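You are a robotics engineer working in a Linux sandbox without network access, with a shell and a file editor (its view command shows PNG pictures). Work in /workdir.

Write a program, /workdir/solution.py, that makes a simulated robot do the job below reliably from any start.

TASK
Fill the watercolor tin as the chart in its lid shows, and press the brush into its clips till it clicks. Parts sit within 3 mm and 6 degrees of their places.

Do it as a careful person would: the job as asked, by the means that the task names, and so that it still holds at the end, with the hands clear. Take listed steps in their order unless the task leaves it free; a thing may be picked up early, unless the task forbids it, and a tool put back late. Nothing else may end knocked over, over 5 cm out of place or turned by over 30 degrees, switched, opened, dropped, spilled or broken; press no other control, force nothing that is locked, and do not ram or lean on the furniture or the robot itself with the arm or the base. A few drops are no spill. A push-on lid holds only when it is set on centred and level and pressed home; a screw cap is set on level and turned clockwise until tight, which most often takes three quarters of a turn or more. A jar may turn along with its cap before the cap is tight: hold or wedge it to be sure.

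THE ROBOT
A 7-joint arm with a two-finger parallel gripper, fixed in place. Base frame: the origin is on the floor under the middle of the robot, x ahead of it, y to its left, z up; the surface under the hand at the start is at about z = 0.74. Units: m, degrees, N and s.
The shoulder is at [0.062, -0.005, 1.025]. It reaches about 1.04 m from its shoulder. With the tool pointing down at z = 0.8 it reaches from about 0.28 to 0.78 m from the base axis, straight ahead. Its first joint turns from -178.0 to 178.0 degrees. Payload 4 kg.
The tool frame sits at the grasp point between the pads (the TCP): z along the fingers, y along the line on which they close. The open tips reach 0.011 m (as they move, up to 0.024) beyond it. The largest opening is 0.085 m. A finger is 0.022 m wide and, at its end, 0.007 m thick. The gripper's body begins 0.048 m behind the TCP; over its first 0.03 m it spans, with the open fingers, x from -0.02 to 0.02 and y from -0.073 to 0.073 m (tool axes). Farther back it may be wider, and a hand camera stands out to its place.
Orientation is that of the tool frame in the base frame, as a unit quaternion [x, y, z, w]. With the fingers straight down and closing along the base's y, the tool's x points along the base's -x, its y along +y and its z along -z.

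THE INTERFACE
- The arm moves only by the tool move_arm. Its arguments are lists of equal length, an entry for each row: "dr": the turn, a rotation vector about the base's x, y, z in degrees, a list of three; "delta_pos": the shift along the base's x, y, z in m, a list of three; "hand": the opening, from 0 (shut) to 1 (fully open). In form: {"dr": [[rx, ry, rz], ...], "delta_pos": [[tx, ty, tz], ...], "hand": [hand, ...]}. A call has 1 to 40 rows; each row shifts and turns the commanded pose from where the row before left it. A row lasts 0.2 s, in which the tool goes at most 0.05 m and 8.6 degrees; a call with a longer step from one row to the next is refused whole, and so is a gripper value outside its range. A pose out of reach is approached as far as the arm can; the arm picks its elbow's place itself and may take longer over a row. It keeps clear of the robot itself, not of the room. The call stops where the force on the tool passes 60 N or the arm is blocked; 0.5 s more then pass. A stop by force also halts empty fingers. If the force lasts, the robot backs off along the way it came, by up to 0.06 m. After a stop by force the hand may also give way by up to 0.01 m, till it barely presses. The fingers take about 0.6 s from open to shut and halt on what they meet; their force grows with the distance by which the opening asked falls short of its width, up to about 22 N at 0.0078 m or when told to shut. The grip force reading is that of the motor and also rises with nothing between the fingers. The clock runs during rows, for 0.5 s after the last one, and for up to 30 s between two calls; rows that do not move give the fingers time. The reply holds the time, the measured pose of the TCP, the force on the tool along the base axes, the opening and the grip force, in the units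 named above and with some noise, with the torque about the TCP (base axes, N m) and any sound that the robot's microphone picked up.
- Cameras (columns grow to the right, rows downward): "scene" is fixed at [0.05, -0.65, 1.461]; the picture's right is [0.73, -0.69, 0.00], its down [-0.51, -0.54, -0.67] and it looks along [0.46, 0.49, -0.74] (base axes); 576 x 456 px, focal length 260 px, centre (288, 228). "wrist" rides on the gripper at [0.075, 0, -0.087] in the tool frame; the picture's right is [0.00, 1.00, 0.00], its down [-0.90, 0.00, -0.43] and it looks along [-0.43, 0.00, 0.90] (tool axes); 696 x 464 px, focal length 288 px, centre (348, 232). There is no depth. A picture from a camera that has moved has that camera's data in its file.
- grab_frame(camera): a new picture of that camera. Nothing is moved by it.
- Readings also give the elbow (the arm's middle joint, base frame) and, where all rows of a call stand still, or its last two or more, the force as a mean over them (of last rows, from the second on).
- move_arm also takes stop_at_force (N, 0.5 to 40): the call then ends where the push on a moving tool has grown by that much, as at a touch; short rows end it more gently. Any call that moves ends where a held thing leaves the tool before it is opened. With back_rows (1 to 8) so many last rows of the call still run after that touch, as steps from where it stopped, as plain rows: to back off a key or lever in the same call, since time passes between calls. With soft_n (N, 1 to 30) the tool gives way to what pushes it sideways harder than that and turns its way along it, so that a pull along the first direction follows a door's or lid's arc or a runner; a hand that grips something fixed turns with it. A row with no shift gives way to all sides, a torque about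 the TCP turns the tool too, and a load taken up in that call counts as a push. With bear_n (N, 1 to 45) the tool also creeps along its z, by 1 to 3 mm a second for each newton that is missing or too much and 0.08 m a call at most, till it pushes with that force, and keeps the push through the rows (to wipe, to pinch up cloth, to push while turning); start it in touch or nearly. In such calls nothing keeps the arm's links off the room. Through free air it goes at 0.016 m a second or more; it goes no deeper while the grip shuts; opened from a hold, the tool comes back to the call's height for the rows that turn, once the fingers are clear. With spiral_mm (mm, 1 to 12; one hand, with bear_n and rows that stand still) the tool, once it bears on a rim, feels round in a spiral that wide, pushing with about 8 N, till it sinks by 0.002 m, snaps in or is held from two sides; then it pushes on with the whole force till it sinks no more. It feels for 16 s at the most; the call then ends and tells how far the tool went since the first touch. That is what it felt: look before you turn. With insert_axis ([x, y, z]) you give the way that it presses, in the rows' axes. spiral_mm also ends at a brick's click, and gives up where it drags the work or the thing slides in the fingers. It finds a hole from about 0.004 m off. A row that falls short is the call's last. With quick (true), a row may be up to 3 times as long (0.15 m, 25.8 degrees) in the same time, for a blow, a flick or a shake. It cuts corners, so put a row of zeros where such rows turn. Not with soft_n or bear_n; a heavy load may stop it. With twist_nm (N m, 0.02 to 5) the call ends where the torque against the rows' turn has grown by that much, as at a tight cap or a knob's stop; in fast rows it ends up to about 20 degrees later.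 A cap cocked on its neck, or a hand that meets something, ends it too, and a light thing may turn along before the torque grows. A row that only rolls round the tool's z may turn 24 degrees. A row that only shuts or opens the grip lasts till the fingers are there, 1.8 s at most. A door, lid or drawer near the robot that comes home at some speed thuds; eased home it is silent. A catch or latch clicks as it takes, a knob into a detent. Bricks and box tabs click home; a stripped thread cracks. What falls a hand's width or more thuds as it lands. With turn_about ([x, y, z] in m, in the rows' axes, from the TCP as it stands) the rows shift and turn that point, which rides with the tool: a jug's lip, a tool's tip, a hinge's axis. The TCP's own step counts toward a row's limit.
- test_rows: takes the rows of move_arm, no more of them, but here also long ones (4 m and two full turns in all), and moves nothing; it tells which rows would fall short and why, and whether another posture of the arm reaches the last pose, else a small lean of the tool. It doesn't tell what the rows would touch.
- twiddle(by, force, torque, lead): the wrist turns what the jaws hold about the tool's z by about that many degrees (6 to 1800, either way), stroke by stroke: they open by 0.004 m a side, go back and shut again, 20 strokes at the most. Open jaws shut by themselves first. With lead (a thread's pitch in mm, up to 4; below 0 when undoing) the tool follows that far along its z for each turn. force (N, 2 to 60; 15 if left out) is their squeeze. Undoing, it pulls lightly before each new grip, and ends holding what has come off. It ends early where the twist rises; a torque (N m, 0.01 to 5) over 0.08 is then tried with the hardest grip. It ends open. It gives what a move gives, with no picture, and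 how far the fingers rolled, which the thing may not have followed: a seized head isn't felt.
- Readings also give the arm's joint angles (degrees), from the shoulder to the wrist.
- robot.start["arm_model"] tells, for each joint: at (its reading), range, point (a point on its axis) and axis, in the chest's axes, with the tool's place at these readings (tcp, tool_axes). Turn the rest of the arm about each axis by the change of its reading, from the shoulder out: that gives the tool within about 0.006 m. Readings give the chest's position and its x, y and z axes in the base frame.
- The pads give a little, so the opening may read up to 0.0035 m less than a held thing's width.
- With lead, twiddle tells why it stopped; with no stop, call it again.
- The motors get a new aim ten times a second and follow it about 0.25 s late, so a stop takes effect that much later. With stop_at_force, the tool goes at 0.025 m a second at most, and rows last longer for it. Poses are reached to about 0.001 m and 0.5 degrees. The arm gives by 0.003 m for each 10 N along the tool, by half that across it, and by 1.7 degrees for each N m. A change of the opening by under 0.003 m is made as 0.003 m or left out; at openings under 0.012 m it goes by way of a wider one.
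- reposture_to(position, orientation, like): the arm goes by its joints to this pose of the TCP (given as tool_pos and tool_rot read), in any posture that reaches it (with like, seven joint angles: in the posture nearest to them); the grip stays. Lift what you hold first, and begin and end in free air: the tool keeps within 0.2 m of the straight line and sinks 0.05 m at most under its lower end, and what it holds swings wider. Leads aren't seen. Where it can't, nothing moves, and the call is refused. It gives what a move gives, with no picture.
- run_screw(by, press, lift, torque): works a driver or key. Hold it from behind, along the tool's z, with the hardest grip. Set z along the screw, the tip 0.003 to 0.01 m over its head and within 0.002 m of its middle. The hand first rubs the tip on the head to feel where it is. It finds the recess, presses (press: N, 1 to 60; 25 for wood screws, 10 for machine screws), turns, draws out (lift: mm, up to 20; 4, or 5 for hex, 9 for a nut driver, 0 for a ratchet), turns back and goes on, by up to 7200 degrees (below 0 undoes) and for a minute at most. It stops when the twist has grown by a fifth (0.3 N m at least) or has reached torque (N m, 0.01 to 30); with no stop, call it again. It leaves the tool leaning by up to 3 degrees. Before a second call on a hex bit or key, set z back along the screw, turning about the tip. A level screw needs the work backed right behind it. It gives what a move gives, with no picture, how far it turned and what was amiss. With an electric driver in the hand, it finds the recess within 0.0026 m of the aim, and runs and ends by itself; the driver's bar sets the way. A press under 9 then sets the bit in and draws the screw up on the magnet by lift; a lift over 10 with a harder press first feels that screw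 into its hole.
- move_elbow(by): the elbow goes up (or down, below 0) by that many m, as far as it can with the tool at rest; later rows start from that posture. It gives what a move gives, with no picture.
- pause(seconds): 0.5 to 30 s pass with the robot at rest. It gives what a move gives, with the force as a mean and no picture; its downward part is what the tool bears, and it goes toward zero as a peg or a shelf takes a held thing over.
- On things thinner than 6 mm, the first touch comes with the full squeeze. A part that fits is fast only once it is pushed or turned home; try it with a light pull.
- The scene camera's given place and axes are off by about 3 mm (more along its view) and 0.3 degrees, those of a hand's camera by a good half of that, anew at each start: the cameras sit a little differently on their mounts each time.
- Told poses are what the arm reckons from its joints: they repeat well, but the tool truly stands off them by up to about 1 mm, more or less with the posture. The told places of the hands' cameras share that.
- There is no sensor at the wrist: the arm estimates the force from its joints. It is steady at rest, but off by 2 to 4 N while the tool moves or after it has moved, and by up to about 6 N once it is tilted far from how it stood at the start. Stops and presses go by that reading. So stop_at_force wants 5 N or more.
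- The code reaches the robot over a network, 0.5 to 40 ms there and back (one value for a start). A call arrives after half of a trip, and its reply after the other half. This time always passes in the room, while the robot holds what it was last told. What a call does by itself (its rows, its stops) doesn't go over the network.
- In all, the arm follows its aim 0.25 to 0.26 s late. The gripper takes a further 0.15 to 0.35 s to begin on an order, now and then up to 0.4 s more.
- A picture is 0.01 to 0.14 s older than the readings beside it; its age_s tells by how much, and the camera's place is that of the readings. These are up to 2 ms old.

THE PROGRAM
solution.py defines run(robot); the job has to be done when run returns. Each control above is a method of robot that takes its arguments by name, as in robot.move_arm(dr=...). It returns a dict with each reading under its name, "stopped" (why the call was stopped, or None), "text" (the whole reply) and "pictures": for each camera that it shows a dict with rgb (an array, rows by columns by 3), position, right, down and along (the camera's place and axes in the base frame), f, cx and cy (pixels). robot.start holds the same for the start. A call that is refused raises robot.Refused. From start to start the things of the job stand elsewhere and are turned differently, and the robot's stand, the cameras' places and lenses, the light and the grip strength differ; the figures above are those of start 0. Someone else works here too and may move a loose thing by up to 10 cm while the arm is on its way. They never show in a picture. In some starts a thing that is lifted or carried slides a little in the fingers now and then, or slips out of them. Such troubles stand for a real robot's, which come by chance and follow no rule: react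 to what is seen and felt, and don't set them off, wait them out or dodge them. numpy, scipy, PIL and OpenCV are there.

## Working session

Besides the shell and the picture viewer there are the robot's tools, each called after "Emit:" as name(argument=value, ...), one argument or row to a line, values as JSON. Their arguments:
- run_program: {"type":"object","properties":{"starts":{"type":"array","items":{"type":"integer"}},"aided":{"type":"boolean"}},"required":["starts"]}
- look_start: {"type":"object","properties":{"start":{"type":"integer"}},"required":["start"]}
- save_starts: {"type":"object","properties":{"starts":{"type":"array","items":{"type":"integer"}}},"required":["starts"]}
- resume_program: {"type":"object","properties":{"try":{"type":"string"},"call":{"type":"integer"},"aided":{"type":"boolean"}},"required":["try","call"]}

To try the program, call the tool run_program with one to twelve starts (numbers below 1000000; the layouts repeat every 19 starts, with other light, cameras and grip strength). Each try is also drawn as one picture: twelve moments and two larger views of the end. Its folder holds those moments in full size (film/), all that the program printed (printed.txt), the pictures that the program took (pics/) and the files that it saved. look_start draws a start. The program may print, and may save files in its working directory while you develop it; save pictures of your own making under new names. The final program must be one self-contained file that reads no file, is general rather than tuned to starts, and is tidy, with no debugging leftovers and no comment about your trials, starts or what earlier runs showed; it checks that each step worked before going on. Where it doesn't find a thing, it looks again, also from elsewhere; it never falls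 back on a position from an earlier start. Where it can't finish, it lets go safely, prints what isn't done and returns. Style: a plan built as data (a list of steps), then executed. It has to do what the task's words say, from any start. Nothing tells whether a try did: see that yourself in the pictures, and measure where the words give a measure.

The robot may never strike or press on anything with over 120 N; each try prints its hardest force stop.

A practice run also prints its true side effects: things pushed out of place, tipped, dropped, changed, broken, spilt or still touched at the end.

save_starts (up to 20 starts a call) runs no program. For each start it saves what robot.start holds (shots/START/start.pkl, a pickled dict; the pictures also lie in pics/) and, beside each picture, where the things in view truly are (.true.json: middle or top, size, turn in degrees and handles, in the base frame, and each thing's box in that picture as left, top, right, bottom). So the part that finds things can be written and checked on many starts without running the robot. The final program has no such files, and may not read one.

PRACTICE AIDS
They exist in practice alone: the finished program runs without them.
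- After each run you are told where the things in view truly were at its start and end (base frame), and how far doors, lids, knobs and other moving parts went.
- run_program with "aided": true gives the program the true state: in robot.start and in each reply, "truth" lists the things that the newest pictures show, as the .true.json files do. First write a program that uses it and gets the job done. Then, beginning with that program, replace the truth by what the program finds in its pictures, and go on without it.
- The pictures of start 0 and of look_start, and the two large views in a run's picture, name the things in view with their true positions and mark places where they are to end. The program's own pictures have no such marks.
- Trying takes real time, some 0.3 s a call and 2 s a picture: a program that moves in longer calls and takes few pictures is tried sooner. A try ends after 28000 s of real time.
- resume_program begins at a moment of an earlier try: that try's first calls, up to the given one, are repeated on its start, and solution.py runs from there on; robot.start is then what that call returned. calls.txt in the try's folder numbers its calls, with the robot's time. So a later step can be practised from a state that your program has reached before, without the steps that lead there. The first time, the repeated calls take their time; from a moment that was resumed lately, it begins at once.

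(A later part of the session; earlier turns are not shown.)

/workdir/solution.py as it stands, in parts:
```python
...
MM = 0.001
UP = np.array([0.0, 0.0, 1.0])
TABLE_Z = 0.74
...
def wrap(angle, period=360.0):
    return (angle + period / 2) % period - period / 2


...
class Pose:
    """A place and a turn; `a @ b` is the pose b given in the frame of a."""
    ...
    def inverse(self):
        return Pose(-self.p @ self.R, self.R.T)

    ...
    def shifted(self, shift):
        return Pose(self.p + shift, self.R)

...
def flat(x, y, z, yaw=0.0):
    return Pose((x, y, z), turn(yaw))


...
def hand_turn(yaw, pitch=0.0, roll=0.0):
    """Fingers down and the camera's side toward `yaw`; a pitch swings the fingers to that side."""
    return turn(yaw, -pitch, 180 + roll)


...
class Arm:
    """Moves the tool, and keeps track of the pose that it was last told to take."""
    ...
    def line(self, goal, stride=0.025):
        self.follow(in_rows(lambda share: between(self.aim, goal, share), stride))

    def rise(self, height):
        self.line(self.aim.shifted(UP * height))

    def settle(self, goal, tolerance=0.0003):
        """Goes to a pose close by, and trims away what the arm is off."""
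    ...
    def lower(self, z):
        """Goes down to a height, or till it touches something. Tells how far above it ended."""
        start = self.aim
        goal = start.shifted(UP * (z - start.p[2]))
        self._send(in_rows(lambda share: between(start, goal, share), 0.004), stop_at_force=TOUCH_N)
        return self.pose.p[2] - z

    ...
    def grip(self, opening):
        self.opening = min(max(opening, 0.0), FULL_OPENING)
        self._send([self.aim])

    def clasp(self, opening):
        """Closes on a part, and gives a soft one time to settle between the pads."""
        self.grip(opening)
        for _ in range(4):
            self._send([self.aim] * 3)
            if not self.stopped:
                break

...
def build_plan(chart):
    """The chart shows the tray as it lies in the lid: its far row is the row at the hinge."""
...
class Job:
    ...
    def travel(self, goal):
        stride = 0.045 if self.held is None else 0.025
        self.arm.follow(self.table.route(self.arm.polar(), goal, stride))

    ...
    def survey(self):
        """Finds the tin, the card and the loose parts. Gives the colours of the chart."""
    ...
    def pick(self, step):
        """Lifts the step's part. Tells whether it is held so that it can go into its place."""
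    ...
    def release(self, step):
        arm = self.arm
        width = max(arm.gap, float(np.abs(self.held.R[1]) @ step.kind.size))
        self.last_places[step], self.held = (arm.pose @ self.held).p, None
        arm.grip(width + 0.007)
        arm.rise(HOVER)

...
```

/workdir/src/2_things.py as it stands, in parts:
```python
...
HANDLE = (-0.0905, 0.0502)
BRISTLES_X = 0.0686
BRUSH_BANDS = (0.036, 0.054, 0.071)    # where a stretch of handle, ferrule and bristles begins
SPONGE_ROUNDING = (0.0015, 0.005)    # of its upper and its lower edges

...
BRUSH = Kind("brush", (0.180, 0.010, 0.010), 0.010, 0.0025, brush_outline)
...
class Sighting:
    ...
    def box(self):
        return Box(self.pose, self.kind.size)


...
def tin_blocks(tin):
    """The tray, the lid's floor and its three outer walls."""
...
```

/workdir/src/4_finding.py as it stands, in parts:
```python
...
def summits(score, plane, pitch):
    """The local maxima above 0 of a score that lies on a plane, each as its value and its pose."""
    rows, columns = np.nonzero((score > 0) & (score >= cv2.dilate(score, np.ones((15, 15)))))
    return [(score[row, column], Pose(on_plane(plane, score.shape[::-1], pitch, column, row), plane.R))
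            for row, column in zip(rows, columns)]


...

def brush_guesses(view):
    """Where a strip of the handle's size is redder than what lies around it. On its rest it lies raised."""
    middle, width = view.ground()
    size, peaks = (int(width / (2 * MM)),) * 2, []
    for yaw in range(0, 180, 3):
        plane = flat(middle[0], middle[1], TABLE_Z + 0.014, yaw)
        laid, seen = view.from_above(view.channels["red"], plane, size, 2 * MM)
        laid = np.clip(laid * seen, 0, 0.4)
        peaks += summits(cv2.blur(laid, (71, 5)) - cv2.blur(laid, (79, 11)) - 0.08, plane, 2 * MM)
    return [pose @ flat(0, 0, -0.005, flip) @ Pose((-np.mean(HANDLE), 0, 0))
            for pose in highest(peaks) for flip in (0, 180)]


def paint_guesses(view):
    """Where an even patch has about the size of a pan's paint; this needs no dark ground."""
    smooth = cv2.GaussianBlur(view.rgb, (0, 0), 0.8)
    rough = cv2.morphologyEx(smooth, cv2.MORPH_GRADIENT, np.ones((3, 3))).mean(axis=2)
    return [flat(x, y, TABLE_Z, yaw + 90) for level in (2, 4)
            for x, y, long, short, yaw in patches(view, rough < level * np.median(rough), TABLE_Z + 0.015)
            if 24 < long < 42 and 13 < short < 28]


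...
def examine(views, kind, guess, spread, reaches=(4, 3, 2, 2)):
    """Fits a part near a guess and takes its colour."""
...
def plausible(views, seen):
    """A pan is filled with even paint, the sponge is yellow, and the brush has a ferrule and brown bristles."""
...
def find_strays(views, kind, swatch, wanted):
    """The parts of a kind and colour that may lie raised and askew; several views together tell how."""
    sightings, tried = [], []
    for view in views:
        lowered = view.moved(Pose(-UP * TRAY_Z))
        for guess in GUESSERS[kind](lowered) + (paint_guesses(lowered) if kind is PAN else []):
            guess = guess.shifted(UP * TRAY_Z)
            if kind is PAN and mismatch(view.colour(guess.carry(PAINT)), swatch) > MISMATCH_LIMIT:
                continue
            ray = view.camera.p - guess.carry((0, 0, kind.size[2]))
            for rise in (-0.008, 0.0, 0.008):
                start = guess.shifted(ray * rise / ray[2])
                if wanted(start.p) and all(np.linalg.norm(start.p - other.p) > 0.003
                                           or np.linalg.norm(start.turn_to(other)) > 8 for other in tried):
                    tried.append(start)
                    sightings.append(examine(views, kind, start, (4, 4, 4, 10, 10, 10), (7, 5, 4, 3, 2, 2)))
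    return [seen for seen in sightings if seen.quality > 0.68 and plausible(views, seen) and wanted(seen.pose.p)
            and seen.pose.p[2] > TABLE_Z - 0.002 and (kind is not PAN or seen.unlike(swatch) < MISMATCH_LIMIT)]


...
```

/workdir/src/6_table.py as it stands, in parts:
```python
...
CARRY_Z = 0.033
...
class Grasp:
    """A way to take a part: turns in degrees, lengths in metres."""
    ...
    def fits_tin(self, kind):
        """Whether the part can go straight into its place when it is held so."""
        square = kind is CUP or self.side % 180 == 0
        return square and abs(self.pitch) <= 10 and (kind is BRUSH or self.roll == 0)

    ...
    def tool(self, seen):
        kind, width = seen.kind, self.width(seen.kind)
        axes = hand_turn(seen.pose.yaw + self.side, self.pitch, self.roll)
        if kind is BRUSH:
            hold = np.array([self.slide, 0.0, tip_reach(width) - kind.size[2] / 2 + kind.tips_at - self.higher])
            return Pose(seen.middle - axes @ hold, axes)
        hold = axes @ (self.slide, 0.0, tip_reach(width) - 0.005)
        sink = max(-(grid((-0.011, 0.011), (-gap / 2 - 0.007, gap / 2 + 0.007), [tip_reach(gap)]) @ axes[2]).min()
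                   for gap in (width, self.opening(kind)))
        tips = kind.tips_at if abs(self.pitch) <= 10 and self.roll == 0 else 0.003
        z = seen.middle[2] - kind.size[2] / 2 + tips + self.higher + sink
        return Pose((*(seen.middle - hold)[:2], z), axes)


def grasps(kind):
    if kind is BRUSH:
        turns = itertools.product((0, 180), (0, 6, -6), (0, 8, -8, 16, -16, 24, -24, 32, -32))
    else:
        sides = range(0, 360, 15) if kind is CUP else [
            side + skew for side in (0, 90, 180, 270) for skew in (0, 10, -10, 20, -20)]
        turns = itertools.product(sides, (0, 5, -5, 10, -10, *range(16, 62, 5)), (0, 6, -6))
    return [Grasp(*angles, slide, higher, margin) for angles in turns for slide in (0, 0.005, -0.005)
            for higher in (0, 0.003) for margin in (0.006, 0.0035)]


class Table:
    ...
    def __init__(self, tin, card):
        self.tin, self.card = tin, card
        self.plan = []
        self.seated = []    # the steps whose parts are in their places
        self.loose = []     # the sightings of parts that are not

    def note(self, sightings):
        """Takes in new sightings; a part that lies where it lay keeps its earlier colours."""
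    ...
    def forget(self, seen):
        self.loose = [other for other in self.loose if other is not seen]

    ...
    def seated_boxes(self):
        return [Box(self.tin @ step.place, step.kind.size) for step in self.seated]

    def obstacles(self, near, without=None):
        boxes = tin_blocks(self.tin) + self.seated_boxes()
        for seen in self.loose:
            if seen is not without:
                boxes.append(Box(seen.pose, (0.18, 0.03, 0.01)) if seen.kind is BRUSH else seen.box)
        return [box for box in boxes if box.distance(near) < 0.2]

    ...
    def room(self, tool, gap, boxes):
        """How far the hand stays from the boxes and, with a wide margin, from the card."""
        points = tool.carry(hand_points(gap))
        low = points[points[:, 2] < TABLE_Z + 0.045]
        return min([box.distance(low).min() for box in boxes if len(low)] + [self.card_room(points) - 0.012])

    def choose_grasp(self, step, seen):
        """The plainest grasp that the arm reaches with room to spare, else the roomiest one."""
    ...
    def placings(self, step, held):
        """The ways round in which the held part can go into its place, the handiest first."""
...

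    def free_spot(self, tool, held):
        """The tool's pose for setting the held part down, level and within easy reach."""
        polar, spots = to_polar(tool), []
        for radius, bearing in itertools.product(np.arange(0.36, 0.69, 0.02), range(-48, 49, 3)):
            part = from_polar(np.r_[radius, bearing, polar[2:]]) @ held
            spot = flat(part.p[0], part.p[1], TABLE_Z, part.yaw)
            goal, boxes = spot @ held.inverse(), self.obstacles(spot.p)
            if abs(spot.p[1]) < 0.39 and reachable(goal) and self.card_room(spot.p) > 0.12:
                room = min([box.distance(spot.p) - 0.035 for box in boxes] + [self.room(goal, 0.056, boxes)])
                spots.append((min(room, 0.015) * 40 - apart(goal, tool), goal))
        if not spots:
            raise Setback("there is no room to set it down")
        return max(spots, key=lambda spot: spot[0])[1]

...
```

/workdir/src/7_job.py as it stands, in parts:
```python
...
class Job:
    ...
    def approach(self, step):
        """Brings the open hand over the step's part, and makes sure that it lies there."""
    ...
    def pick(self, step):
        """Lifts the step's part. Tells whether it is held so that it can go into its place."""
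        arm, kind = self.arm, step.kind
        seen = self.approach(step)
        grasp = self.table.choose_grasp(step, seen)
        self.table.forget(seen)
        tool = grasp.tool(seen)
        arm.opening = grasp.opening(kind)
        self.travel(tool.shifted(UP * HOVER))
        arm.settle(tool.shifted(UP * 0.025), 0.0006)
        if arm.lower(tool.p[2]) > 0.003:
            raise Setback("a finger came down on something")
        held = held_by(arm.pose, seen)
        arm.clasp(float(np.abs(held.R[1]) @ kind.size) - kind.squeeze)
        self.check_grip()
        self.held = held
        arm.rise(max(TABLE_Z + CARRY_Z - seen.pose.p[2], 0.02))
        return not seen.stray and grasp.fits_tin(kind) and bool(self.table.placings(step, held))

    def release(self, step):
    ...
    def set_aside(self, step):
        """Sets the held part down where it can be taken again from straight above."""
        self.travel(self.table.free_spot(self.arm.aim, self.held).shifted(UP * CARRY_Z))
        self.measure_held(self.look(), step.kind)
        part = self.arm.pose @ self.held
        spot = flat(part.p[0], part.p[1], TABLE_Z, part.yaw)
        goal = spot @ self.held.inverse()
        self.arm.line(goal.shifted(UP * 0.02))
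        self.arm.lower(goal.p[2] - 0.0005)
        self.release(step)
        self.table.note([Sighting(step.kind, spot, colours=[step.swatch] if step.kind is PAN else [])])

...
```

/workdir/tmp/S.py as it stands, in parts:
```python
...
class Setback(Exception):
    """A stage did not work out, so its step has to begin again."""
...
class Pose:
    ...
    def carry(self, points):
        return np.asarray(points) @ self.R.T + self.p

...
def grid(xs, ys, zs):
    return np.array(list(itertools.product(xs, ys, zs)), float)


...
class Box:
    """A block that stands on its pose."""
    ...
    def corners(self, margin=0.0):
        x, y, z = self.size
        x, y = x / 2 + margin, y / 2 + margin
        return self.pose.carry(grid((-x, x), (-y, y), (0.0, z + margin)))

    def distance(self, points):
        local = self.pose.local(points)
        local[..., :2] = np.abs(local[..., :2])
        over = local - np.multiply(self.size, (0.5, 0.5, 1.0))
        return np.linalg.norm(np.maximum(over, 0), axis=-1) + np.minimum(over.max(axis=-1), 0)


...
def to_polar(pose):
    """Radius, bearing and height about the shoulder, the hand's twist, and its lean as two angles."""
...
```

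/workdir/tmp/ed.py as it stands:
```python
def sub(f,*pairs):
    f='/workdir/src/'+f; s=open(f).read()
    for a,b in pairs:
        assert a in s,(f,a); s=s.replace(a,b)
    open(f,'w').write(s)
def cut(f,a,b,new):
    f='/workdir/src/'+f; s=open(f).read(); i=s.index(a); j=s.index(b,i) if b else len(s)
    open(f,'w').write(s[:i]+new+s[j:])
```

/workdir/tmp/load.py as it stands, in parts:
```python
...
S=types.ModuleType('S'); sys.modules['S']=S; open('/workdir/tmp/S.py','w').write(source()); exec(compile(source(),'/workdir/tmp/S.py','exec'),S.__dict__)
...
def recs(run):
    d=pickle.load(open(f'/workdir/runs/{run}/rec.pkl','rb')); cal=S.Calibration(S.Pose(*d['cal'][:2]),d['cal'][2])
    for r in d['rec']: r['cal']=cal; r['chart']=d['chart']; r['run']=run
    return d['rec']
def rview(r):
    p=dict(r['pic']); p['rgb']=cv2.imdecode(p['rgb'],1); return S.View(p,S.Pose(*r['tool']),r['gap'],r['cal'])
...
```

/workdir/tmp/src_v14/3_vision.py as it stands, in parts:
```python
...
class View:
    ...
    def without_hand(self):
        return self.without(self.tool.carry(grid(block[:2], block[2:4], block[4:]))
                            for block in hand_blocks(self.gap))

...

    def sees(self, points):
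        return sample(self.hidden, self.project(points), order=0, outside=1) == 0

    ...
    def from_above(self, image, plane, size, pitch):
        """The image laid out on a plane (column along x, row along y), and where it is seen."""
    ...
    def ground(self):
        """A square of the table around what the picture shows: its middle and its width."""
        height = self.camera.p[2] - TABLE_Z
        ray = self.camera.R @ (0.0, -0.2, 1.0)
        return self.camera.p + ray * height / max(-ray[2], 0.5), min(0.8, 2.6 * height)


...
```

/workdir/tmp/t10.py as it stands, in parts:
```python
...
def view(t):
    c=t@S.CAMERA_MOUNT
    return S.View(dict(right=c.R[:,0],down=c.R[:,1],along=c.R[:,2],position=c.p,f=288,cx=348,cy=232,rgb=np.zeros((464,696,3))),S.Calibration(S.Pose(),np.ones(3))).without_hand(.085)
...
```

```bash
cd /workdir && grep -v "in_place\|joints\|survey_tin\|SEARCH" runs/025_start56/log.txt | cut -c1-190 | head -130
```

```text
[28 t690 p13] survey tin [560.3  88.6 740. ] [-109.6    0.     0. ] cal [-1.3 -0.9 -1.6] [-0.1 -0.1 -0.1] [147. 135. 121.] loose 1 missing ['white watercolor pan', 'yellow watercolor pan', '
[40 t711 p19] == watercolor brush
[40 t711 p19]   grasp [0, 0, 0, 0, 0, 0.006] r 0.661 room 77.0 cpu 0.0
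[42 t715 p20]   seen [ 687.9 -215.2  754. ] -61.6 q 0.97 truth ([0.688, -0.215, 0.754], -62.0, 12) mis False
[42 t715 p20]   grasp [0, 0, 0, 0, 0, 0.006] r 0.66 room 77.5 cpu 0.0
[50 t725 p20]   lower -0.4 drift [ 0.1 -0.1] F -0.2
[55 t732 p20]   SETBACK injected drop
[59 t736 p20] == watercolor brush
[71 t747 p26]   STRAY ok (array([688.5,  24.5, 748.7]), -107, 2, 0.97, True) truth ([0.689, 0.025, 0.748], -107.0, 13) cpu 8
[71 t747 p26]   grasp [180, 0, 0, 0, 0, 0.006] r 0.627 room 2.4 cpu 0.0
[72 t758 p26]   seen [688.5  24.5 748.7] -107.0 q 0.97 truth ([0.689, 0.025, 0.748], -107.0, 13) mis False
[72 t758 p26]   grasp [180, 0, 0, 0, 0, 0.006] r 0.627 room 2.4 cpu 0.0
[78 t765 p26]   lower -1.0 drift [0.1 0.6] F 1.6
[79 t766 p26]     STOP row 1: the force on the tool passed its limit at 60 N (the readings are from after the stop) None [1.1, -2.7, 1.9] [0.6899, 0.0244, 0.7751]
[80 t767 p26]   SETBACK it is not between the fingers
[82 t770 p26] == watercolor brush
[94 t780 p32]   STRAY ok (array([696.7,  22.3, 748.7]), -107, 6, 0.94, True) truth ([0.697, 0.022, 0.748], -106.0, 75) cpu 9
[94 t780 p32]   grasp [180, 0, 0, 0, 0, 0.006] r 0.635 room 2.5 cpu 0.0
[95 t791 p32]   seen [696.7  22.3 748.7] -106.5 q 0.94 truth ([0.697, 0.022, 0.748], -106.0, 75) mis False
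[95 t791 p32]   grasp [180, 0, 0, 0, 0, 0.006] r 0.635 room 2.5 cpu 0.0
[99 t797 p32]   lower -0.9 drift [0.  0.2] F 0.2
[100 t798 p32]     STOP row 1: the force on the tool passed its limit at 60 N (the readings are from after the stop) None [-0.4, -2.5, 0.6] [0.6978, 0.0222, 0.7751]
[101 t799 p32]   SETBACK it is not between the fingers
[103 t802 p32] == watercolor brush
[115 t812 p38]   STRAY ok (array([689.2,  24.5, 748.5]), -106, 0, 0.96, True) truth ([0.689, 0.025, 0.748], -106.0, 15) cpu 9
[115 t812 p38]   grasp [180, 0, 0, 0, 0, 0.006] r 0.628 room 2.3 cpu 0.9
[116 t825 p38]   seen [689.2  24.5 748.5] -106.4 q 0.96 truth ([0.689, 0.025, 0.748], -106.0, 15) mis False
[116 t825 p38]   grasp [180, 0, 0, 0, 0, 0.006] r 0.628 room 2.3 cpu 0.8
[121 t832 p38]   lower -0.1 drift [-0.2 -0.3] F -0.3
[123 t834 p38]   SETBACK it is not between the fingers
[125 t837 p38] == watercolor brush
[137 t848 p44]   STRAY ok (array([690.2,  24.7, 748.5]), -106, 1, 0.98, True) truth ([0.69, 0.025, 0.748], -106.0, 15) cpu 9
[137 t848 p44]   grasp [180, 0, 0, 0, 0, 0.006] r 0.629 room 2.2 cpu 0.8
[138 t860 p44]   seen [690.2  24.7 748.5] -105.9 q 0.98 truth ([0.69, 0.025, 0.748], -106.0, 15) mis False
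[138 t860 p44]   grasp [180, 0, 0, 0, 0, 0.006] r 0.629 room 2.2 cpu 0.8
[141 t865 p44]   lower -0.5 drift [-0.8 -0.4] F -0.3
[144 t868 p44]   ASIDE
[146 t871 p45]   held change [ 0.1 -0.1 -1.1] [0.  0.4 0. ] gap 0.0095 mid [ 641.4 -160.2  775.9] truth ([0.641, -0.16, 0.776], -123.0, 16)
[148 t874 p45]     STOP row 5: F None [0.7, -2.5, 2.8] [0.6402, -0.1603, 0.7759]
[148 t874 p45]   lower 8.8 drift [-1.1  0.2] F 2.8
[150 t876 p45]   grasp [180, 0, 0, 0, 0, 0.006] r 0.6 room 49.6 cpu 0.0
[152 t877 p46]   seen [ 641.  -160.7  754. ] -123.6 q 0.77 truth ([0.641, -0.16, 0.752], -123.0, 17) mis False
[152 t877 p46]   grasp [180, 0, 0, 0, 0, 0.006] r 0.6 room 50.3 cpu 0.0
[155 t882 p46]   lower -0.5 drift [0.3 0.1] F 0.7
[159 t887 p46]     STOP row 5: the held thing left the tool None [0.6, -4.2, -0.1] [0.6399, -0.0501, 0.7995]
[159 t887 p46]   SETBACK the arm was stopped: stopped in row 5: the held thing left the tool; the commanded pose is now the measured one
[163 t891 p46] == watercolor brush
[175 t901 p52]   STRAY ok (array([639.5, -82.7, 759.1]), -121, 10, 0.98, True) truth ([0.64, -0.083, 0.758], -121.0, 47) cpu 10
[175 t901 p52]   grasp [180, 0, 0, 0, 0, 0.006] r 0.582 room 4.5 cpu 0.0
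[176 t913 p52]   seen [639.5 -82.7 759.1] -121.5 q 0.98 truth ([0.64, -0.083, 0.758], -121.0, 47) mis False
[176 t913 p52]   grasp [180, 0, 0, 0, 0, 0.006] r 0.582 room 4.5 cpu 0.0
[180 t918 p52]   lower -0.6 drift [ 0.1 -0.2] F -1.2
[183 t921 p52]   ASIDE
[185 t923 p53]   held change [-0.7 -0.  -1.6] [-0.1 -0.1  0. ] gap 0.0095 mid [ 623.  -154.7  776.2] truth ([0.623, -0.155, 0.776], -129.0, 46)
[187 t926 p53]     STOP row 6: F None [0.7, -4.4, 0.5] [0.6207, -0.1577, 0.7737]
[187 t926 p53]   lower 6.3 drift [-0.1 -0.1] F 0.5
[189 t929 p53]   grasp [180, 0, 0, 0, 0, 0.006] r 0.581 room 48.7 cpu 0.0
[191 t930 p54]   seen [ 622.9 -155.3  754. ] -128.7 q 0.77 truth ([0.623, -0.155, 0.752], -129.0, 44) mis False
[191 t930 p54]   grasp [180, 0, 0, 0, 0, 0.006] r 0.581 room 49.9 cpu 0.0
[194 t935 p54]   lower -0.6 drift [-0.   0.2] F 0.4
[199 t941 p54]   SETBACK injected drop
[203 t945 p54] == watercolor brush
[215 t956 p60]   STRAY ok (array([632.6, -41.7, 756.1]), -108, 5, 0.97, True) truth ([0.633, -0.042, 0.755], -108.0, 45) cpu 9
[215 t956 p60]   grasp [180, 0, 0, 0, 0, 0.006] r 0.572 room 9.8 cpu 0.0
[216 t966 p60]   seen [632.6 -41.7 756.1] -108.0 q 0.97 truth ([0.633, -0.042, 0.755], -108.0, 45) mis False
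[216 t966 p60]   grasp [180, 0, 0, 0, 0, 0.006] r 0.572 room 9.8 cpu 0.0
[219 t971 p60]   lower 0.3 drift [0.1 0.1] F -0.4
[222 t975 p60]     STOP row 2: the held thing left the tool None [0.1, -0.9, 0.4] [0.6327, -0.0416, 0.8004]
[222 t975 p60]   SETBACK the arm was stopped: stopped in row 2: the held thing left the tool; the commanded pose is now the measured one
[226 t979 p60] == watercolor brush
[238 t990 p66]   STRAY ok (array([630.6, -45. , 756.3]), -108, 5, 0.97, True) truth ([0.631, -0.045, 0.755], -108.0, 45) cpu 9
[238 t990 p66]   grasp [180, 0, 0, 0, 0, 0.006] r 0.57 room 10.1 cpu 0.0
[239 t1001 p66]   seen [630.6 -45.  756.3] -108.1 q 0.97 truth ([0.631, -0.045, 0.755], -108.0, 45) mis False
[239 t1001 p66]   grasp [180, 0, 0, 0, 0, 0.006] r 0.57 room 10.1 cpu 0.0
[242 t1006 p66]   lower 0.1 drift [0.1 0.2] F -0.3
[245 t1009 p66]   ASIDE
[247 t1011 p67]   held change [-0.4 -0.1 -1.7] [-0.1 -0.2  0. ] gap 0.0095 mid [ 602.8 -149.9  776.3] truth ([0.603, -0.15, 0.777], -119.0, 45)
[249 t1014 p67]     STOP row 6: F None [0.2, -4.1, -0.1] [0.6021, -0.1521, 0.775]
[249 t1014 p67]   lower 6.8 drift [ 0.3 -0.1] F -0.1
[251 t1016 p67]   grasp [180, 0, 0, 0, 0, 0.006] r 0.56 room 54.1 cpu 0.0
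[253 t1018 p68]   seen [ 603.  -150.4  754. ] -118.7 q 0.77 truth ([0.603, -0.15, 0.752], -119.0, 45) mis False
[253 t1018 p68]   grasp [180, 0, 0, 0, 0, 0.006] r 0.56 room 54.6 cpu 0.0
[257 t1023 p68]   lower -0.8 drift [0.2 0.3] F -1.8
[262 t1030 p68]   SETBACK injected drop
[266 t1034 p68] == watercolor brush
[278 t1045 p74]   STRAY ok (array([560.7, 115.3, 763.4]), -119, 3, 0.93, True) truth ([0.561, 0.115, 0.762], -119.0, 48) cpu 7
[278 t1045 p74]   grasp [180, 0, 8, 0, 0, 0.006] r 0.513 room 2.5 cpu 0.0
[279 t1054 p74]   seen [560.7 115.3 763.4] -119.1 q 0.93 truth ([0.561, 0.115, 0.762], -119.0, 48) mis False
[279 t1054 p74]   grasp [180, 0, 8, 0, 0, 0.006] r 0.513 room 2.5 cpu 0.0
[282 t1058 p74]   lower -0.5 drift [-0.4 -0.1] F 0.2
[285 t1061 p74]   ASIDE
[287 t1064 p75]   held change [-0.2  0.  -0.6] [ 0.3  0.3 -0. ] gap 0.0095 mid [442.2 167.1 776.4] truth ([0.442, 0.166, 0.776], -108.0, 53)
[289 t1067 p75]     STOP row 6: F None [0.4, -2.3, 1.8] [0.442, 0.1661, 0.767]
[289 t1067 p75]   lower 0.5 drift [0.2 0.2] F 1.8
[291 t1069 p75]   grasp [180, 0, 0, 0, 0, 0.006] r 0.417 room 35.4 cpu 0.0
[293 t1070 p76]   seen [442.8 166.  753.9] -107.3 q 0.77 truth ([0.443, 0.167, 0.745], -107.0, 45) mis False
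[293 t1070 p76]   grasp [180, 0, 0, 0, 0, 0.006] r 0.417 room 36.2 cpu 0.0
[300 t1078 p76]   lower -0.5 drift [-0.4 -0. ] F -0.1
[302 t1080 p76]   SETBACK it is not between the fingers
[304 t1083 p76] == watercolor brush
[306 t1085 p77]   grasp [180, 0, 0, 0, 0, 0.006] r 0.415 room 37.0 cpu 0.0
[308 t1088 p78]   seen [442.5 165.9 753.9] -107.2 q 0.77 truth ([0.443, 0.167, 0.745], -107.0, 45) mis False
[308 t1088 p78]   grasp [180, 0, 0, 0, 0, 0.006] r 0.417 room 36.4 cpu 0.0
[312 t1093 p78]   lower -0.2 drift [-0.2 -0.2] F 0.1
[314 t1095 p78]   SETBACK it is not between the fingers
[316 t1097 p78] == watercolor brush
[318 t1099 p79]   grasp [180, 0, 0, 0, 0, 0.006] r 0.415 room 36.7 cpu 0.0
[320 t1102 p80]   seen [442.4 166.2 753.9] -107.2 q 0.77 truth ([0.443, 0.167, 0.745], -107.0, 45) mis False
[320 t1102 p80]   grasp [180, 0, 0, 0, 0, 0.006] r 0.417 room 36.7 cpu 0.0
[323 t1107 p80]   lower -0.9 drift [-0.4 -0.6] F 1.6
[325 t1109 p80]   SETBACK it is not between the fingers
[327 t1112 p80] == watercolor brush
[329 t1114 p81]   grasp [180, 0, 0, 0, 0, 0.006] r 0.415 room 36.8 cpu 0.0
[331 t1116 p82]   seen [442.5 166.  753.9] -107.2 q 0.77 truth ([0.443, 0.167, 0.745], -107.0, 45) mis False
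[331 t1116 p82]   grasp [180, 0, 0, 0, 0, 0.006] r 0.417 room 36.4 cpu 0.0
[335 t1122 p82]   lower -0.3 drift [0.4 0.3] F -1.8
[337 t1124 p82]   SETBACK it is not between the fingers
[339 t1127 p82] == watercolor brush
[341 t1129 p83]   grasp [180, 0, 0, 0, 0, 0.006] r 0.415 room 36.8 cpu 0.0
[343 t1132 p84]   seen [442.6 166.1 753.9] -107.2 q 0.77 truth ([0.443, 0.167, 0.745], -107.0, 45) mis False
[343 t1132 p84]   grasp [180, 0, 0, 0, 0, 0.006] r 0.417 room 36.5 cpu 0.0
[346 t1136 p84]   lower -0.1 drift [0.  0.1] F -1.7
[348 t1138 p84]   SETBACK it is not between the fingers
[350 t1141 p84] == watercolor brush
[352 t1143 p85]   grasp [180, 0, 0, 0, 0, 0.006] r 0.415 room 36.9 cpu 0.0
[354 t1146 p86]   seen [442.5 166.1 753.9] -107.2 q 0.77 truth ([0.443, 0.167, 0.745], -107.0, 45) mis False
[354 t1146 p86]   grasp [180, 0, 0, 0, 0, 0.006] r 0.417 room 36.5 cpu 0.0
[358 t1151 p86]   lower -0.2 drift [0.  0.2] F -1.9
[360 t1154 p86]   SETBACK it is not between the fingers
[362 t1156 p86] END cpu 98 tin q [0.82  0.853 0.97 ]
```

```bash
cd /workdir && awk '($1>=76&&$1<=81)||($1>=98&&$1<=101)||($1>=120&&$1<=124)||($1>=140&&$1<=143)||($1>=287&&$1<=290)' runs/025_start56/moves.txt | sed 's/\[[-0-9., ]\{35,\}\]//' | cut -c1-150; ls runs/025_start56 runs/025_start56/film; grep -A12 "== watercolor brush" runs/023_start54/log.txt | cut -c1-170 | head -30; grep '"watercolor brush"' -A12 shots/0/pics/000_scene.true.json | head -5 | cut -c1-100; python3 - <<'E'
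import json
for x in json.load(open('/workdir/shots/0/pics/000_scene.true.json'))['things']:
    if 'brush' in x['name'] or 'tin' in x['name']: print(x)
E
```

```text
76 762.0 2 [0.6875, 0.0244, 0.7957]  0.022 0.1 [0.7, -3.7, -0.1]
77 762.9 2 [0.6886, 0.0243, 0.7961]  0.022 0.0 [0.3, -3.2, 0.6]
78 764.8 7 [0.6886, 0.0251, 0.7697]  0.022 0.1 [-0.1, -4.1, 1.6]
79 766.2 1 [0.6899, 0.0244, 0.7751]  0.0 26.9 [1.1, -2.7, 1.9]
80 767.3 3 [0.6899, 0.0244, 0.7751]  0.0 26.6 [1.2, -2.6, 2.3]
81 768.4 1 [0.6899, 0.0246, 0.7756]  0.008 0.1 [1.4, -2.0, 1.3]
98 795.1 2 [0.6968, 0.0222, 0.7956]  0.022 0.0 [1.1, -2.7, -1.0]
99 797.0 7 [0.6967, 0.0225, 0.7698]  0.022 0.1 [-0.2, -2.2, 0.2]
100 798.3 1 [0.6978, 0.0222, 0.7751]  0.0 26.6 [-0.4, -2.5, 0.6]
101 799.4 3 [0.698, 0.0222, 0.7752]  0.0 27.4 [-0.6, -2.4, 0.2]
120 829.6 2 [0.6895, 0.0246, 0.7958]  0.022 0.0 [-2.1, -2.1, 0.5]
121 831.5 7 [0.689, 0.0242, 0.7704]  0.022 0.1 [-0.4, -3.2, -0.3]
122 832.6 1 [0.6901, 0.0241, 0.7744]  0.0 24.7 [-0.4, -3.7, 4.9]
123 833.7 3 [0.6902, 0.0243, 0.7744]  0.0 24.5 [-0.2, -3.6, 4.8]
124 835.5 1 [0.69, 0.0244, 0.7744]  0.0061 0.1 [0.1, -3.7, -0.2]
140 862.8 3 [0.6897, 0.0249, 0.7953]  0.0224 0.1 [-0.4, -3.5, -0.2]
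141 864.7 7 [0.6894, 0.0243, 0.77]  0.0224 0.1 [-1.6, -3.0, -0.3]
142 866.0 1 [0.6893, 0.0243, 0.7701]  0.0095 34.4 [-1.4, -3.5, -0.1]
143 867.1 3 [0.6893, 0.0243, 0.7701]  0.0095 34.5 [-1.2, -3.7, 0.1]
288 1064.7 2 [0.4417, 0.1652, 0.7861]  0.0095 34.8 [0.4, -2.0, -0.7]
289 1066.7 6 [0.442, 0.1661, 0.767]  0.0095 34.8 [0.4, -2.3, 1.8]
290 1067.8 1 [0.4419, 0.166, 0.767]  0.0182 0.1 [0.4, -2.2, 1.6]
runs/025_start56:
calls.txt
film
film.png
log.txt
moves.txt
pics
printed.txt
rec.pkl
solution.py

runs/025_start56/film:
00_662s.png
01_703s.png
02_741s.png
03_780s.png
04_825s.png
05_868s.png
06_914s.png
07_967s.png
08_1018s.png
09_1071s.png
10_1129s.png
11_1156s.png
[382 t495 p81] == watercolor brush
[382 t495 p81]   grasp [0, 0, 0, 0, 0, 0.006] r 0.675 room 179.0 cpu 0.0
[384 t500 p82]   seen [ 698.5 -224.2  754.4] -88.0 q 1.0 truth None mis False
[384 t500 p82]   grasp [0, 0, 0, 0, 0, 0.006] r 0.673 room 172.0 cpu 0.0
[387 t504 p82]   lower 0.3 drift [-0.1 -0.2] F -0.9
[390 t507 p82]     STOP row 2: the held thing left the tool None [0.3, 0.9, -1.1] [0.6982, -0.2245, 0.8009]
[390 t507 p82]   SETBACK the arm was stopped: stopped in row 2: the held thing left the tool; the commanded pose is now the measured one
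[394 t511 p82] == watercolor brush
[394 t511 p82]   SEARCH [ 0.69825317 -0.2241885   0.77377104]
[396 t514 p83]   grasp [0, 0, 0, 0, 0, 0.006] r 0.675 room 173.0 cpu 0.0
[398 t517 p84]   seen [ 700.  -224.5  754.4] -87.2 q 0.97 truth None mis False
[398 t517 p84]   grasp [0, 0, 0, 0, 0, 0.006] r 0.675 room 173.0 cpu 0.0
[401 t522 p84]   lower -0.7 drift [ 0.5 -0.3] F 0.7
[406 t531 p85]   held change [ 0.1  0.  -0.6] [0.1 0.9 0. ] gap 0.0097 mid [573.4  51.  777.1] truth None
[408 t534 p85]   lower 0.1 drift [0.3 0.4] F 0.2
[413 t538 p85]     STOP None snap [-3.0, -0.5, 12.5] [0.5738, 0.051, 0.7787]
[428 t551 p91]   survey_tin [562.9  78.6 740. ] [111.   0.   0.] 6
[428 t551 p91]   in_place 6 pan True [0.  0.1 1.9] [ 0.1  1.7 -0.6] q 0.77 mis 0.03 truth None white 
[428 t551 p91]   in_place 6 pan True [-0.4 -0.5  1.3] [ 0.6  0.5 -1.2] q 0.99 mis 0.07 truth None yellow
[428 t551 p91]   in_place 6 pan True [-0.5 -0.5  1.2] [-0.2  1.  -0.7] q 0.98 mis 0.03 truth None orange
{"time_s": 0.0, "things": [{"name": "watercolor tin", "centre": [0.585, -0.035, 0.75], "size": [0.28
{'name': 'watercolor tin', 'centre': [0.585, -0.035, 0.75], 'size': [0.286, 0.144, 0.021], 'yaw': -88.0, 'tilt': 0, 'foot_top_z': [0.74, 0.761], 'box': [245, 174, 318, 224]}
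{'name': 'yellow lifting sponge', 'centre': [0.542, 0.238, 0.749], 'size': [0.036, 0.03, 0.018], 'yaw': 97.0, 'tilt': 0, 'foot_top_z': [0.74, 0.758], 'box': [228, 168, 238, 176]}
{'name': 'watercolor brush', 'centre': [0.715, -0.376, 0.754], 'size': [0.18, 0.01, 0.01], 'yaw': -77.0, 'tilt': 11, 'foot_top_z': [0.748, 0.76], 'box': [346, 214, 392, 234]}
```

```bash
cd /workdir && tail -2 runs/025_start56/calls.txt; cat src/[0-9]*.py > solution.py && cat >> solution.py <<'E'

def run(robot):
    arm = Arm(robot); arm.grip(0.022); arm.line(arm.aim.shifted(UP * (0.84 - arm.aim.p[2])))
    def brush():
        return [t for t in robot.grab_frame(camera='wrist')['truth'] if t['name'] == 'watercolor brush'][0]
    t = brush(); print(t['centre'], t['yaw'])
    R = hand_turn(t['yaw'] + 180)
    for gap in (0.022, 0.010, 0.0):
        arm.grip(gap); p = np.array(t['centre']) + R[:, 1] * 0.04
        arm.settle(Pose((*p[:2], 0.78), R)); arm.lower(0.758); print('touch', gap, arm.gap, arm.pose.p[2], arm.push); arm.rise(0.03)
    for dz, dy in ((-1.5, 0), (-0.5, 0), (0.5, 0), (1.2, 0), (-1.5, 1.5), (-1.5, -1.5), (-0.7, 1.5), (-0.7, -1.5), (0, 1.5), (0, -1.5), (-2.2, 1.5), (-2.2, -1.5)):
        try:
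            arm.grip(0.022); arm.line(arm.aim.shifted(UP * (0.83 - arm.aim.p[2])))
            t = brush(); R = hand_turn(t['yaw'] + 180); p = np.array(t['centre']) + R[:, 1] * dy * MM
            arm.settle(Pose((*p[:2], 0.79), R)); arm.lower(0.767 + dz * MM); z = arm.pose.p[2]
            arm.clasp(0.0); print(dz, dy, 'z', z, '->', arm.pose.p[2], 'gap', arm.gap, 'F', arm.push, arm.stopped)
        except Setback as e: print(dz, dy, e)
    arm.grip(0.022); arm.rise(0.05)
E
```

```text
852 1154.5 s move_arm
853 1155.9 s move_arm
```

Emit:
resume_program(
  try="025_start56",
  call=853,
  aided=true,
)

```text
start 56: the program crashed; ended at 1162 s after 6 calls; force stops 2, the hardest at 60 N; side effects: wc tin is still touched; wc orange is still touched; picture: runs/026_start56/film.png
truly, at the start (base frame, m): watercolor tin middle [0.561, 0.089, 0.75], turned -110.0 degrees; teal watercolor pan middle [0.353, 0.305, 0.747], turned 119.0 degrees; red watercolor pan middle [0.686, 0.341, 0.747], turned 30.0 degrees; black watercolor pan middle [0.537, 0.447, 0.747], turned -163.0 degrees; yellow watercolor pan middle [0.597, 0.364, 0.747], turned 53.0 degrees; pink watercolor pan middle [0.543, 0.311, 0.747], turned 83.0 degrees; brown watercolor pan middle [0.485, 0.29, 0.747], turned 36.0 degrees; green watercolor pan middle [0.536, -0.116, 0.747], turned -91.0 degrees; white watercolor pan middle [0.581, -0.182, 0.747], turned -20.0 degrees; purple watercolor pan middle [0.842, -0.187, 0.747], turned -107.0 degrees; orange watercolor pan middle [0.411, -0.118, 0.747], turned 174.0 degrees; grey watercolor pan middle [0.585, -0.496, 0.747], turned -122.0 degrees; blue watercolor pan middle [0.784, -0.185, 0.747], turned 16.0 degrees;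 small mixing cup middle [0.582, -0.281, 0.749], turned 161.0 degrees; yellow lifting sponge middle [0.554, 0.529, 0.749], turned -35.0 degrees; watercolor brush middle [0.688, -0.215, 0.754], turned -62.0 degrees
truly, at the end (base frame, m): watercolor tin middle [0.568, 0.085, 0.75], turned -112.0 degrees; teal watercolor pan middle [0.561, 0.177, 0.753], turned 68.0 degrees; red watercolor pan middle [0.611, 0.081, 0.753], turned 68.0 degrees; black watercolor pan middle [0.509, 0.047, 0.753], turned -112.0 degrees; yellow watercolor pan middle [0.638, 0.146, 0.753], turned 68.0 degrees; pink watercolor pan middle [0.598, 0.049, 0.753], turned 68.0 degrees; brown watercolor pan middle [0.535, 0.112, 0.753], turned 68.0 degrees; green watercolor pan middle [0.548, 0.144, 0.753], turned 68.0 degrees; white watercolor pan middle [0.651, 0.178, 0.753], turned 68.0 degrees; purple watercolor pan middle [0.584, 0.016, 0.753], turned -112.0 degrees; orange watercolor pan middle [0.625, 0.114, 0.753], turned -112.0 degrees; grey watercolor pan middle [0.522, 0.08, 0.753], turned 68.0 degrees; blue watercolor pan middle [0.574, 0.209, 0.753], turned 68.0 degrees; small mixing cup middle [0.564, -0.033, 0.754], turned -100.0 degrees; yellow lifting sponge middle [0.488, -0.003, 0.754], turned 68.0 degrees; watercolor brush middle [0.595, 0.147, 0.764], turned -123.0 degrees
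[0.57, 0.165, 0.764] -132.0
Traceback (most recent call last):
  File "solution.py", line 1460, in run
    arm.settle(Pose((*p[:2], 0.78), R)); arm.lower(0.758); print('touch', gap, arm.gap, arm.pose.p[2], arm.push); arm.rise(0.03)
    ~~~~~~~~~~^^^^^^^^^^^^^^^^^^^^^^^^^
  File "solution.py", line 819, in settle
    self.follow([Pose(self.aim.p + 0.55 * shift, trim @ self.aim.R)])
    ~~~~~~~~~~~^^^^^^^^^^^^^^^^^^^^^^^^^^^^^^^^^^^^^^^^^^^^^^^^^^^^^^
  File "solution.py", line 803, in follow
    raise Setback("the arm fell short")
<run_path>.Setback: the arm fell short
```

```bash
cd /workdir && cat src/[0-9]*.py > solution.py && cat >> solution.py <<'E'

def run(robot):
    job = Job(robot); plan = build_plan(job.survey()); job.table.plan = plan; arm = job.arm
    job.pick(plan[-1])
    goal = flat(0.43, 0.34, TABLE_Z, (arm.pose @ job.held).yaw + 70) @ job.held.inverse()
    job.travel(goal.shifted(UP * 0.033)); arm.lower(goal.p[2] - 0.002); print('set down', arm.pose.p[2], arm.push); job.release(plan[-1])
    R0 = arm.aim.R
    def brush():
        return [t for t in robot.grab_frame(camera='wrist')['truth'] if t['name'] == 'watercolor brush'][0]
    def axes(t):
        y = Pose(R=R0).yaw; return hand_turn(y + wrap(t['yaw'] - y, 180))
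    t = brush(); print(t['centre'], t['yaw']); R = axes(t)
    for gap in (0.022, 0.010, 0.0):
        arm.grip(gap); p = np.array(t['centre']) + R[:, 1] * 0.04
        arm.settle(Pose((*p[:2], 0.79), R)); arm.lower(0.758); print('touch', gap, arm.gap, arm.pose.p[2], arm.push); arm.rise(0.03)
    for dz, dy in ((-1.5, 0), (-0.5, 0), (0.5, 0), (1.2, 0), (2, 0), (-1.5, 1.5), (-1.5, -1.5), (-0.7, 1.5), (-0.7, -1.5), (0, 1.5), (0, -1.5), (-2.2, 1.5), (-2.2, -1.5), (0.7, 1.5), (0.7, -1.5)):
        try:
            arm.grip(0.022); arm.line(arm.aim.shifted(UP * (0.83 - arm.aim.p[2])))
            t = brush(); R = axes(t); p = np.array(t['centre']) + R[:, 1] * dy * MM
            arm.settle(Pose((*p[:2], 0.79), R)); arm.lower(0.767 + dz * MM); z = arm.pose.p[2]
            arm.clasp(0.0); print(dz, dy, 'z', z, '->', arm.pose.p[2], 'gap', arm.gap, 'F', arm.push, arm.stopped)
        except Setback as e: print(dz, dy, e)
    arm.grip(0.022); arm.rise(0.05)
E
```

```text
(no output)
```

Emit:
run_program(
  starts=[0],
  aided=true,
)

```text
start 0: the program ran to its end; ended at 254 s after 218 calls; force stops 0; side effects: none; picture: runs/027_start0/film.png
truly, at the start (base frame, m): watercolor tin middle [0.585, -0.035, 0.75], turned -88.0 degrees; teal watercolor pan middle [0.414, -0.097, 0.747], turned 72.0 degrees; red watercolor pan middle [0.579, 0.171, 0.747], turned 151.0 degrees; black watercolor pan middle [0.638, 0.24, 0.747], turned -134.0 degrees; yellow watercolor pan middle [0.451, 0.11, 0.747], turned -16.0 degrees; pink watercolor pan middle [0.671, 0.422, 0.747], turned -110.0 degrees; brown watercolor pan middle [0.718, 0.172, 0.747], turned -120.0 degrees; green watercolor pan middle [0.556, -0.454, 0.747], turned 20.0 degrees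; white watercolor pan middle [0.535, -0.26, 0.747], turned 19.0 degrees; purple watercolor pan middle [0.454, -0.395, 0.747], turned -76.0 degrees; orange watercolor pan middle [0.827, -0.228, 0.747], turned -141.0 degrees; grey watercolor pan middle [0.656, -0.228, 0.747], turned -32.0 degrees; blue watercolor pan middle [0.586, -0.356, 0.747], turned 36.0 degrees; small mixing cup middle [0.388, -0.366, 0.749], turned -96.0 degrees; yellow lifting sponge middle [0.542, 0.238, 0.749], turned 97.0 degrees; watercolor brush middle [0.715, -0.376, 0.754], turned -77.0 degrees
truly, at the end (base frame, m): watercolor tin middle [0.585, -0.035, 0.75], turned -88.0 degrees; teal watercolor pan middle [0.414, -0.097, 0.747], turned 72.0 degrees; red watercolor pan middle [0.579, 0.171, 0.747], turned 151.0 degrees; black watercolor pan middle [0.638, 0.24, 0.747], turned -134.0 degrees; yellow watercolor pan middle [0.451, 0.11, 0.747], turned -16.0 degrees; pink watercolor pan middle [0.671, 0.422, 0.747], turned -110.0 degrees; brown watercolor pan middle [0.718, 0.172, 0.747], turned -120.0 degrees; green watercolor pan middle [0.556, -0.454, 0.747], turned 20.0 degrees; white watercolor pan middle [0.535, -0.26, 0.747], turned 19.0 degrees; purple watercolor pan middle [0.454, -0.395, 0.747], turned -76.0 degrees; orange watercolor pan middle [0.827, -0.228, 0.747], turned -141.0 degrees; grey watercolor pan middle [0.656, -0.228, 0.747], turned -32.0 degrees; blue watercolor pan middle [0.586, -0.356, 0.747], turned 36.0 degrees; small mixing cup middle [0.388, -0.366, 0.749], turned -96.0 degrees; yellow lifting sponge middle [0.542, 0.238, 0.749], turned 97.0 degrees; watercolor brush middle [0.433, 0.358, 0.745], turned -7.0 degrees
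set down 0.7659 3.3
[0.43, 0.333, 0.745] -7.0
touch 0.022 0.0221 0.7642 2.6
touch 0.01 0.0096 0.7642 1.7
touch 0.0 0.0 0.764 1.5
-1.5 0 z 0.7656 -> 0.7656 gap 0.0096 F 0.9 None
-0.5 0 z 0.7671 -> 0.7671 gap 0.0096 F 0.8 None
0.5 0 z 0.7673 -> 0.7672 gap 0.0096 F 0.5 None
1.2 0 z 0.7681 -> 0.7691 gap 0.0089 F 1.7 None
2 0 z 0.7694 -> 0.7731 gap 0.0 F 5.2 None
-1.5 1.5 z 0.7658 -> 0.7657 gap 0.0096 F 0.8 None
-1.5 -1.5 z 0.7649 -> 0.7649 gap 0.0096 F 0.5 None
-0.7 1.5 z 0.7661 -> 0.7661 gap 0.0096 F 0.3 None
-0.7 -1.5 z 0.7661 -> 0.7662 gap 0.0099 F 1.8 None
0 1.5 z 0.7673 -> 0.7673 gap 0.0099 F 2.3 None
0 -1.5 z 0.7673 -> 0.7673 gap 0.0096 F 2.7 None
-2.2 1.5 z 0.7648 -> 0.7647 gap 0.0096 F 1.1 None
-2.2 -1.5 z 0.7648 -> 0.7647 gap 0.0096 F 0.8 None
0.7 1.5 z 0.767 -> 0.7672 gap 0.0096 F 0.7 None
0.7 -1.5 z 0.7673 -> 0.7692 gap 0.0089 F 2.8 None
```

```bash
cd /workdir/tmp && python3 - <<'E'
from ed import sub, cut
cut('4_finding.py',"def brush_guesses","def paint_guesses",
'''def brush_guesses(view):
    """Where a strip of the handle's size is redder than what lies around it, on the rest or on the table."""
    middle, width = view.ground()
    size, peaks = (int(width / (2 * MM)),) * 2, []
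    for yaw in range(0, 180, 3):
        plane = flat(middle[0], middle[1], TABLE_Z + REST_Z + 0.005, yaw)
        laid, seen = view.from_above(view.channels["red"], plane, size, 2 * MM)
        laid = np.clip(laid * seen, 0, 0.4)
        peaks += summits(cv2.blur(laid, (71, 5)) - cv2.blur(laid, (79, 11)) - 0.08, plane, 2 * MM)
    return [view.nearer(pose, pose.p, rise) @ flat(0, 0, -0.005, flip) @ Pose((-np.mean(HANDLE), 0, 0))
            for pose in highest(peaks) for rise in (0, -REST_Z) for flip in (0, 180)]


''')
sub('4_finding.py',('''            ray = view.camera.p - guess.carry((0, 0, kind.size[2]))
            for rise in (-0.008, 0.0, 0.008):
                start = guess.shifted(ray * rise / ray[2])
''','''            for rise in (-0.008, 0.0, 0.008):
                start = view.nearer(guess, guess.carry((0, 0, kind.size[2])), rise)
'''))
sub('3_vision.py',('''    def sees(self, points):
''','''    def nearer(self, pose, point, rise):
        """The pose raised so that one of its points stays on its line of sight."""
        ray = self.camera.p - point
        return pose.shifted(ray * rise / ray[2])

    def sees(self, points):
'''))
sub('2_things.py',("BRISTLES_X = 0.0686\n","BRISTLES_X = 0.0686\nREST_Z = 0.009\n"))
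sub('6_table.py',
 ('''    return [Grasp(*angles, slide, higher, margin) for angles in turns for slide in (0, 0.005, -0.005)
            for higher in (0, 0.003) for margin in (0.006, 0.0035)]''',
  '''    return [Grasp(*angles, slide, higher, margin) for angles in turns for slide in (0, 0.005, -0.005)
            for higher in ((0,) if kind is BRUSH else (0, 0.003)) for margin in (0.006, 0.0035)]'''),
 ("kind.size[2] / 2 + kind.tips_at - self.higher])","kind.size[2] / 2 + kind.tips_at])"),
 ('''        self.loose = []     # the sightings of parts that are not
''','''        self.loose = []     # the sightings of parts that are not
        self.rest = []      # the brush's rest as a box, once the brush is off it
'''),
 ("boxes = tin_blocks(self.tin) + self.seated_boxes()\n","boxes = tin_blocks(self.tin) + self.seated_boxes() + self.rest\n"),
 ("def free_spot(self, tool, held):","def free_spot(self, tool, held, kind):"),
 ('''        polar, spots = to_polar(tool), []
''','''        polar, spots = to_polar(tool), []
        footprint = grid(np.linspace(-0.5, 0.5, 9), (-0.5, 0.5), [0]) * kind.size
'''),
 ('''                room = min([box.distance(spot.p) - 0.035 for box in boxes] + [self.room(goal, 0.056, boxes)])
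''','''                room = min([box.distance(spot.carry(footprint)).min() - 0.016 for box in boxes]
                           + [self.room(goal, 0.056, boxes)])
'''))
sub('7_job.py',
 ("free_spot(self.arm.aim, self.held)","free_spot(self.arm.aim, self.held, step.kind)"),
 ('''        if arm.lower(tool.p[2]) > 0.003:
            raise Setback("a finger came down on something")
''','''        # The round handle gets away under the pads unless they reach well below its middle.
        deeper = 0.0 if kind is not BRUSH else 0.0023 if seen.stray else 0.001
        if arm.lower(tool.p[2] - deeper) > 0.003 + deeper:
            raise Setback("a finger came down on something")
'''),
 ('''        arm.rise(max(TABLE_Z + CARRY_Z - seen.pose.p[2], 0.02))
        return not seen.stray and grasp.fits_tin(kind) and bool(self.table.placings(step, held))
''','''        if kind is BRUSH and not table.rest:
            table.rest = [Box(flat(*seen.pose.p[:2], TABLE_Z, seen.pose.yaw), (0.12, 0.03, REST_Z - 0.002))]
        arm.rise(max(TABLE_Z + CARRY_Z - seen.box.corners()[:, 2].min(), 0.02))
        return (kind is BRUSH or not seen.stray) and grasp.fits_tin(kind) and bool(table.placings(step, held))
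'''),
 ('''        arm, kind = self.arm, step.kind
        seen = self.approach(step)
        grasp = self.table.choose_grasp(step, seen)
        self.table.forget(seen)
''','''        arm, table, kind = self.arm, self.table, step.kind
        seen = self.approach(step)
        grasp = table.choose_grasp(step, seen)
        table.forget(seen)
'''))
E
cat > t47.py <<'E'
from load import *
for run,ns in (('025_start56',(20,46,54,68,76,78)),('023_start54',(82,84)),('023_start42',None),('023_start50',None)):
    for r in recs(run):
        if (ns and r['n'] in ns) or (not ns and r['name']=='watercolor brush' and r['tag']=='approach'):
            v=rview(r).without_hand(); t=(r['truth'] or {}).get('watercolor brush')
            A=[S.examine([v],S.BRUSH,g,(3,3,.7,.5,.5,8)) for g in S.brush_guesses(v)]
            print(run,r['n'],t and t['centre'],[(round(s.middle[2]*1000,1),round(s.quality,2)) for s in A if S.plausible([v],s)])
E
python3 t47.py
```

```text
025_start56 20 [0.688, -0.215, 0.754] [(np.float64(754.0), 0.97), (np.float64(745.1), 0.75)]
025_start56 46 [0.641, -0.16, 0.752] [(np.float64(754.0), 0.77), (np.float64(744.9), 0.88)]
025_start56 54 [0.623, -0.155, 0.752] [(np.float64(754.0), 0.77), (np.float64(744.9), 0.9)]
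025_start56 68 [0.603, -0.15, 0.752] [(np.float64(754.0), 0.77), (np.float64(745.0), 0.88)]
025_start56 76 [0.443, 0.167, 0.745] [(np.float64(753.9), 0.77), (np.float64(744.7), 1.0)]
025_start56 78 [0.443, 0.167, 0.745] [(np.float64(753.9), 0.77), (np.float64(744.7), 1.0)]
023_start54 82 None [(np.float64(754.4), 1.0)]
023_start54 84 None [(np.float64(754.4), 0.97)]
023_start42 87 None [(np.float64(753.8), 0.88), (np.float64(745.1), 0.73)]
023_start42 88 None []
023_start42 89 None [(np.float64(754.0), 0.95), (np.float64(745.2), 0.7)]
023_start50 187 None [(np.float64(754.0), 0.97), (np.float64(745.2), 0.78)]
```

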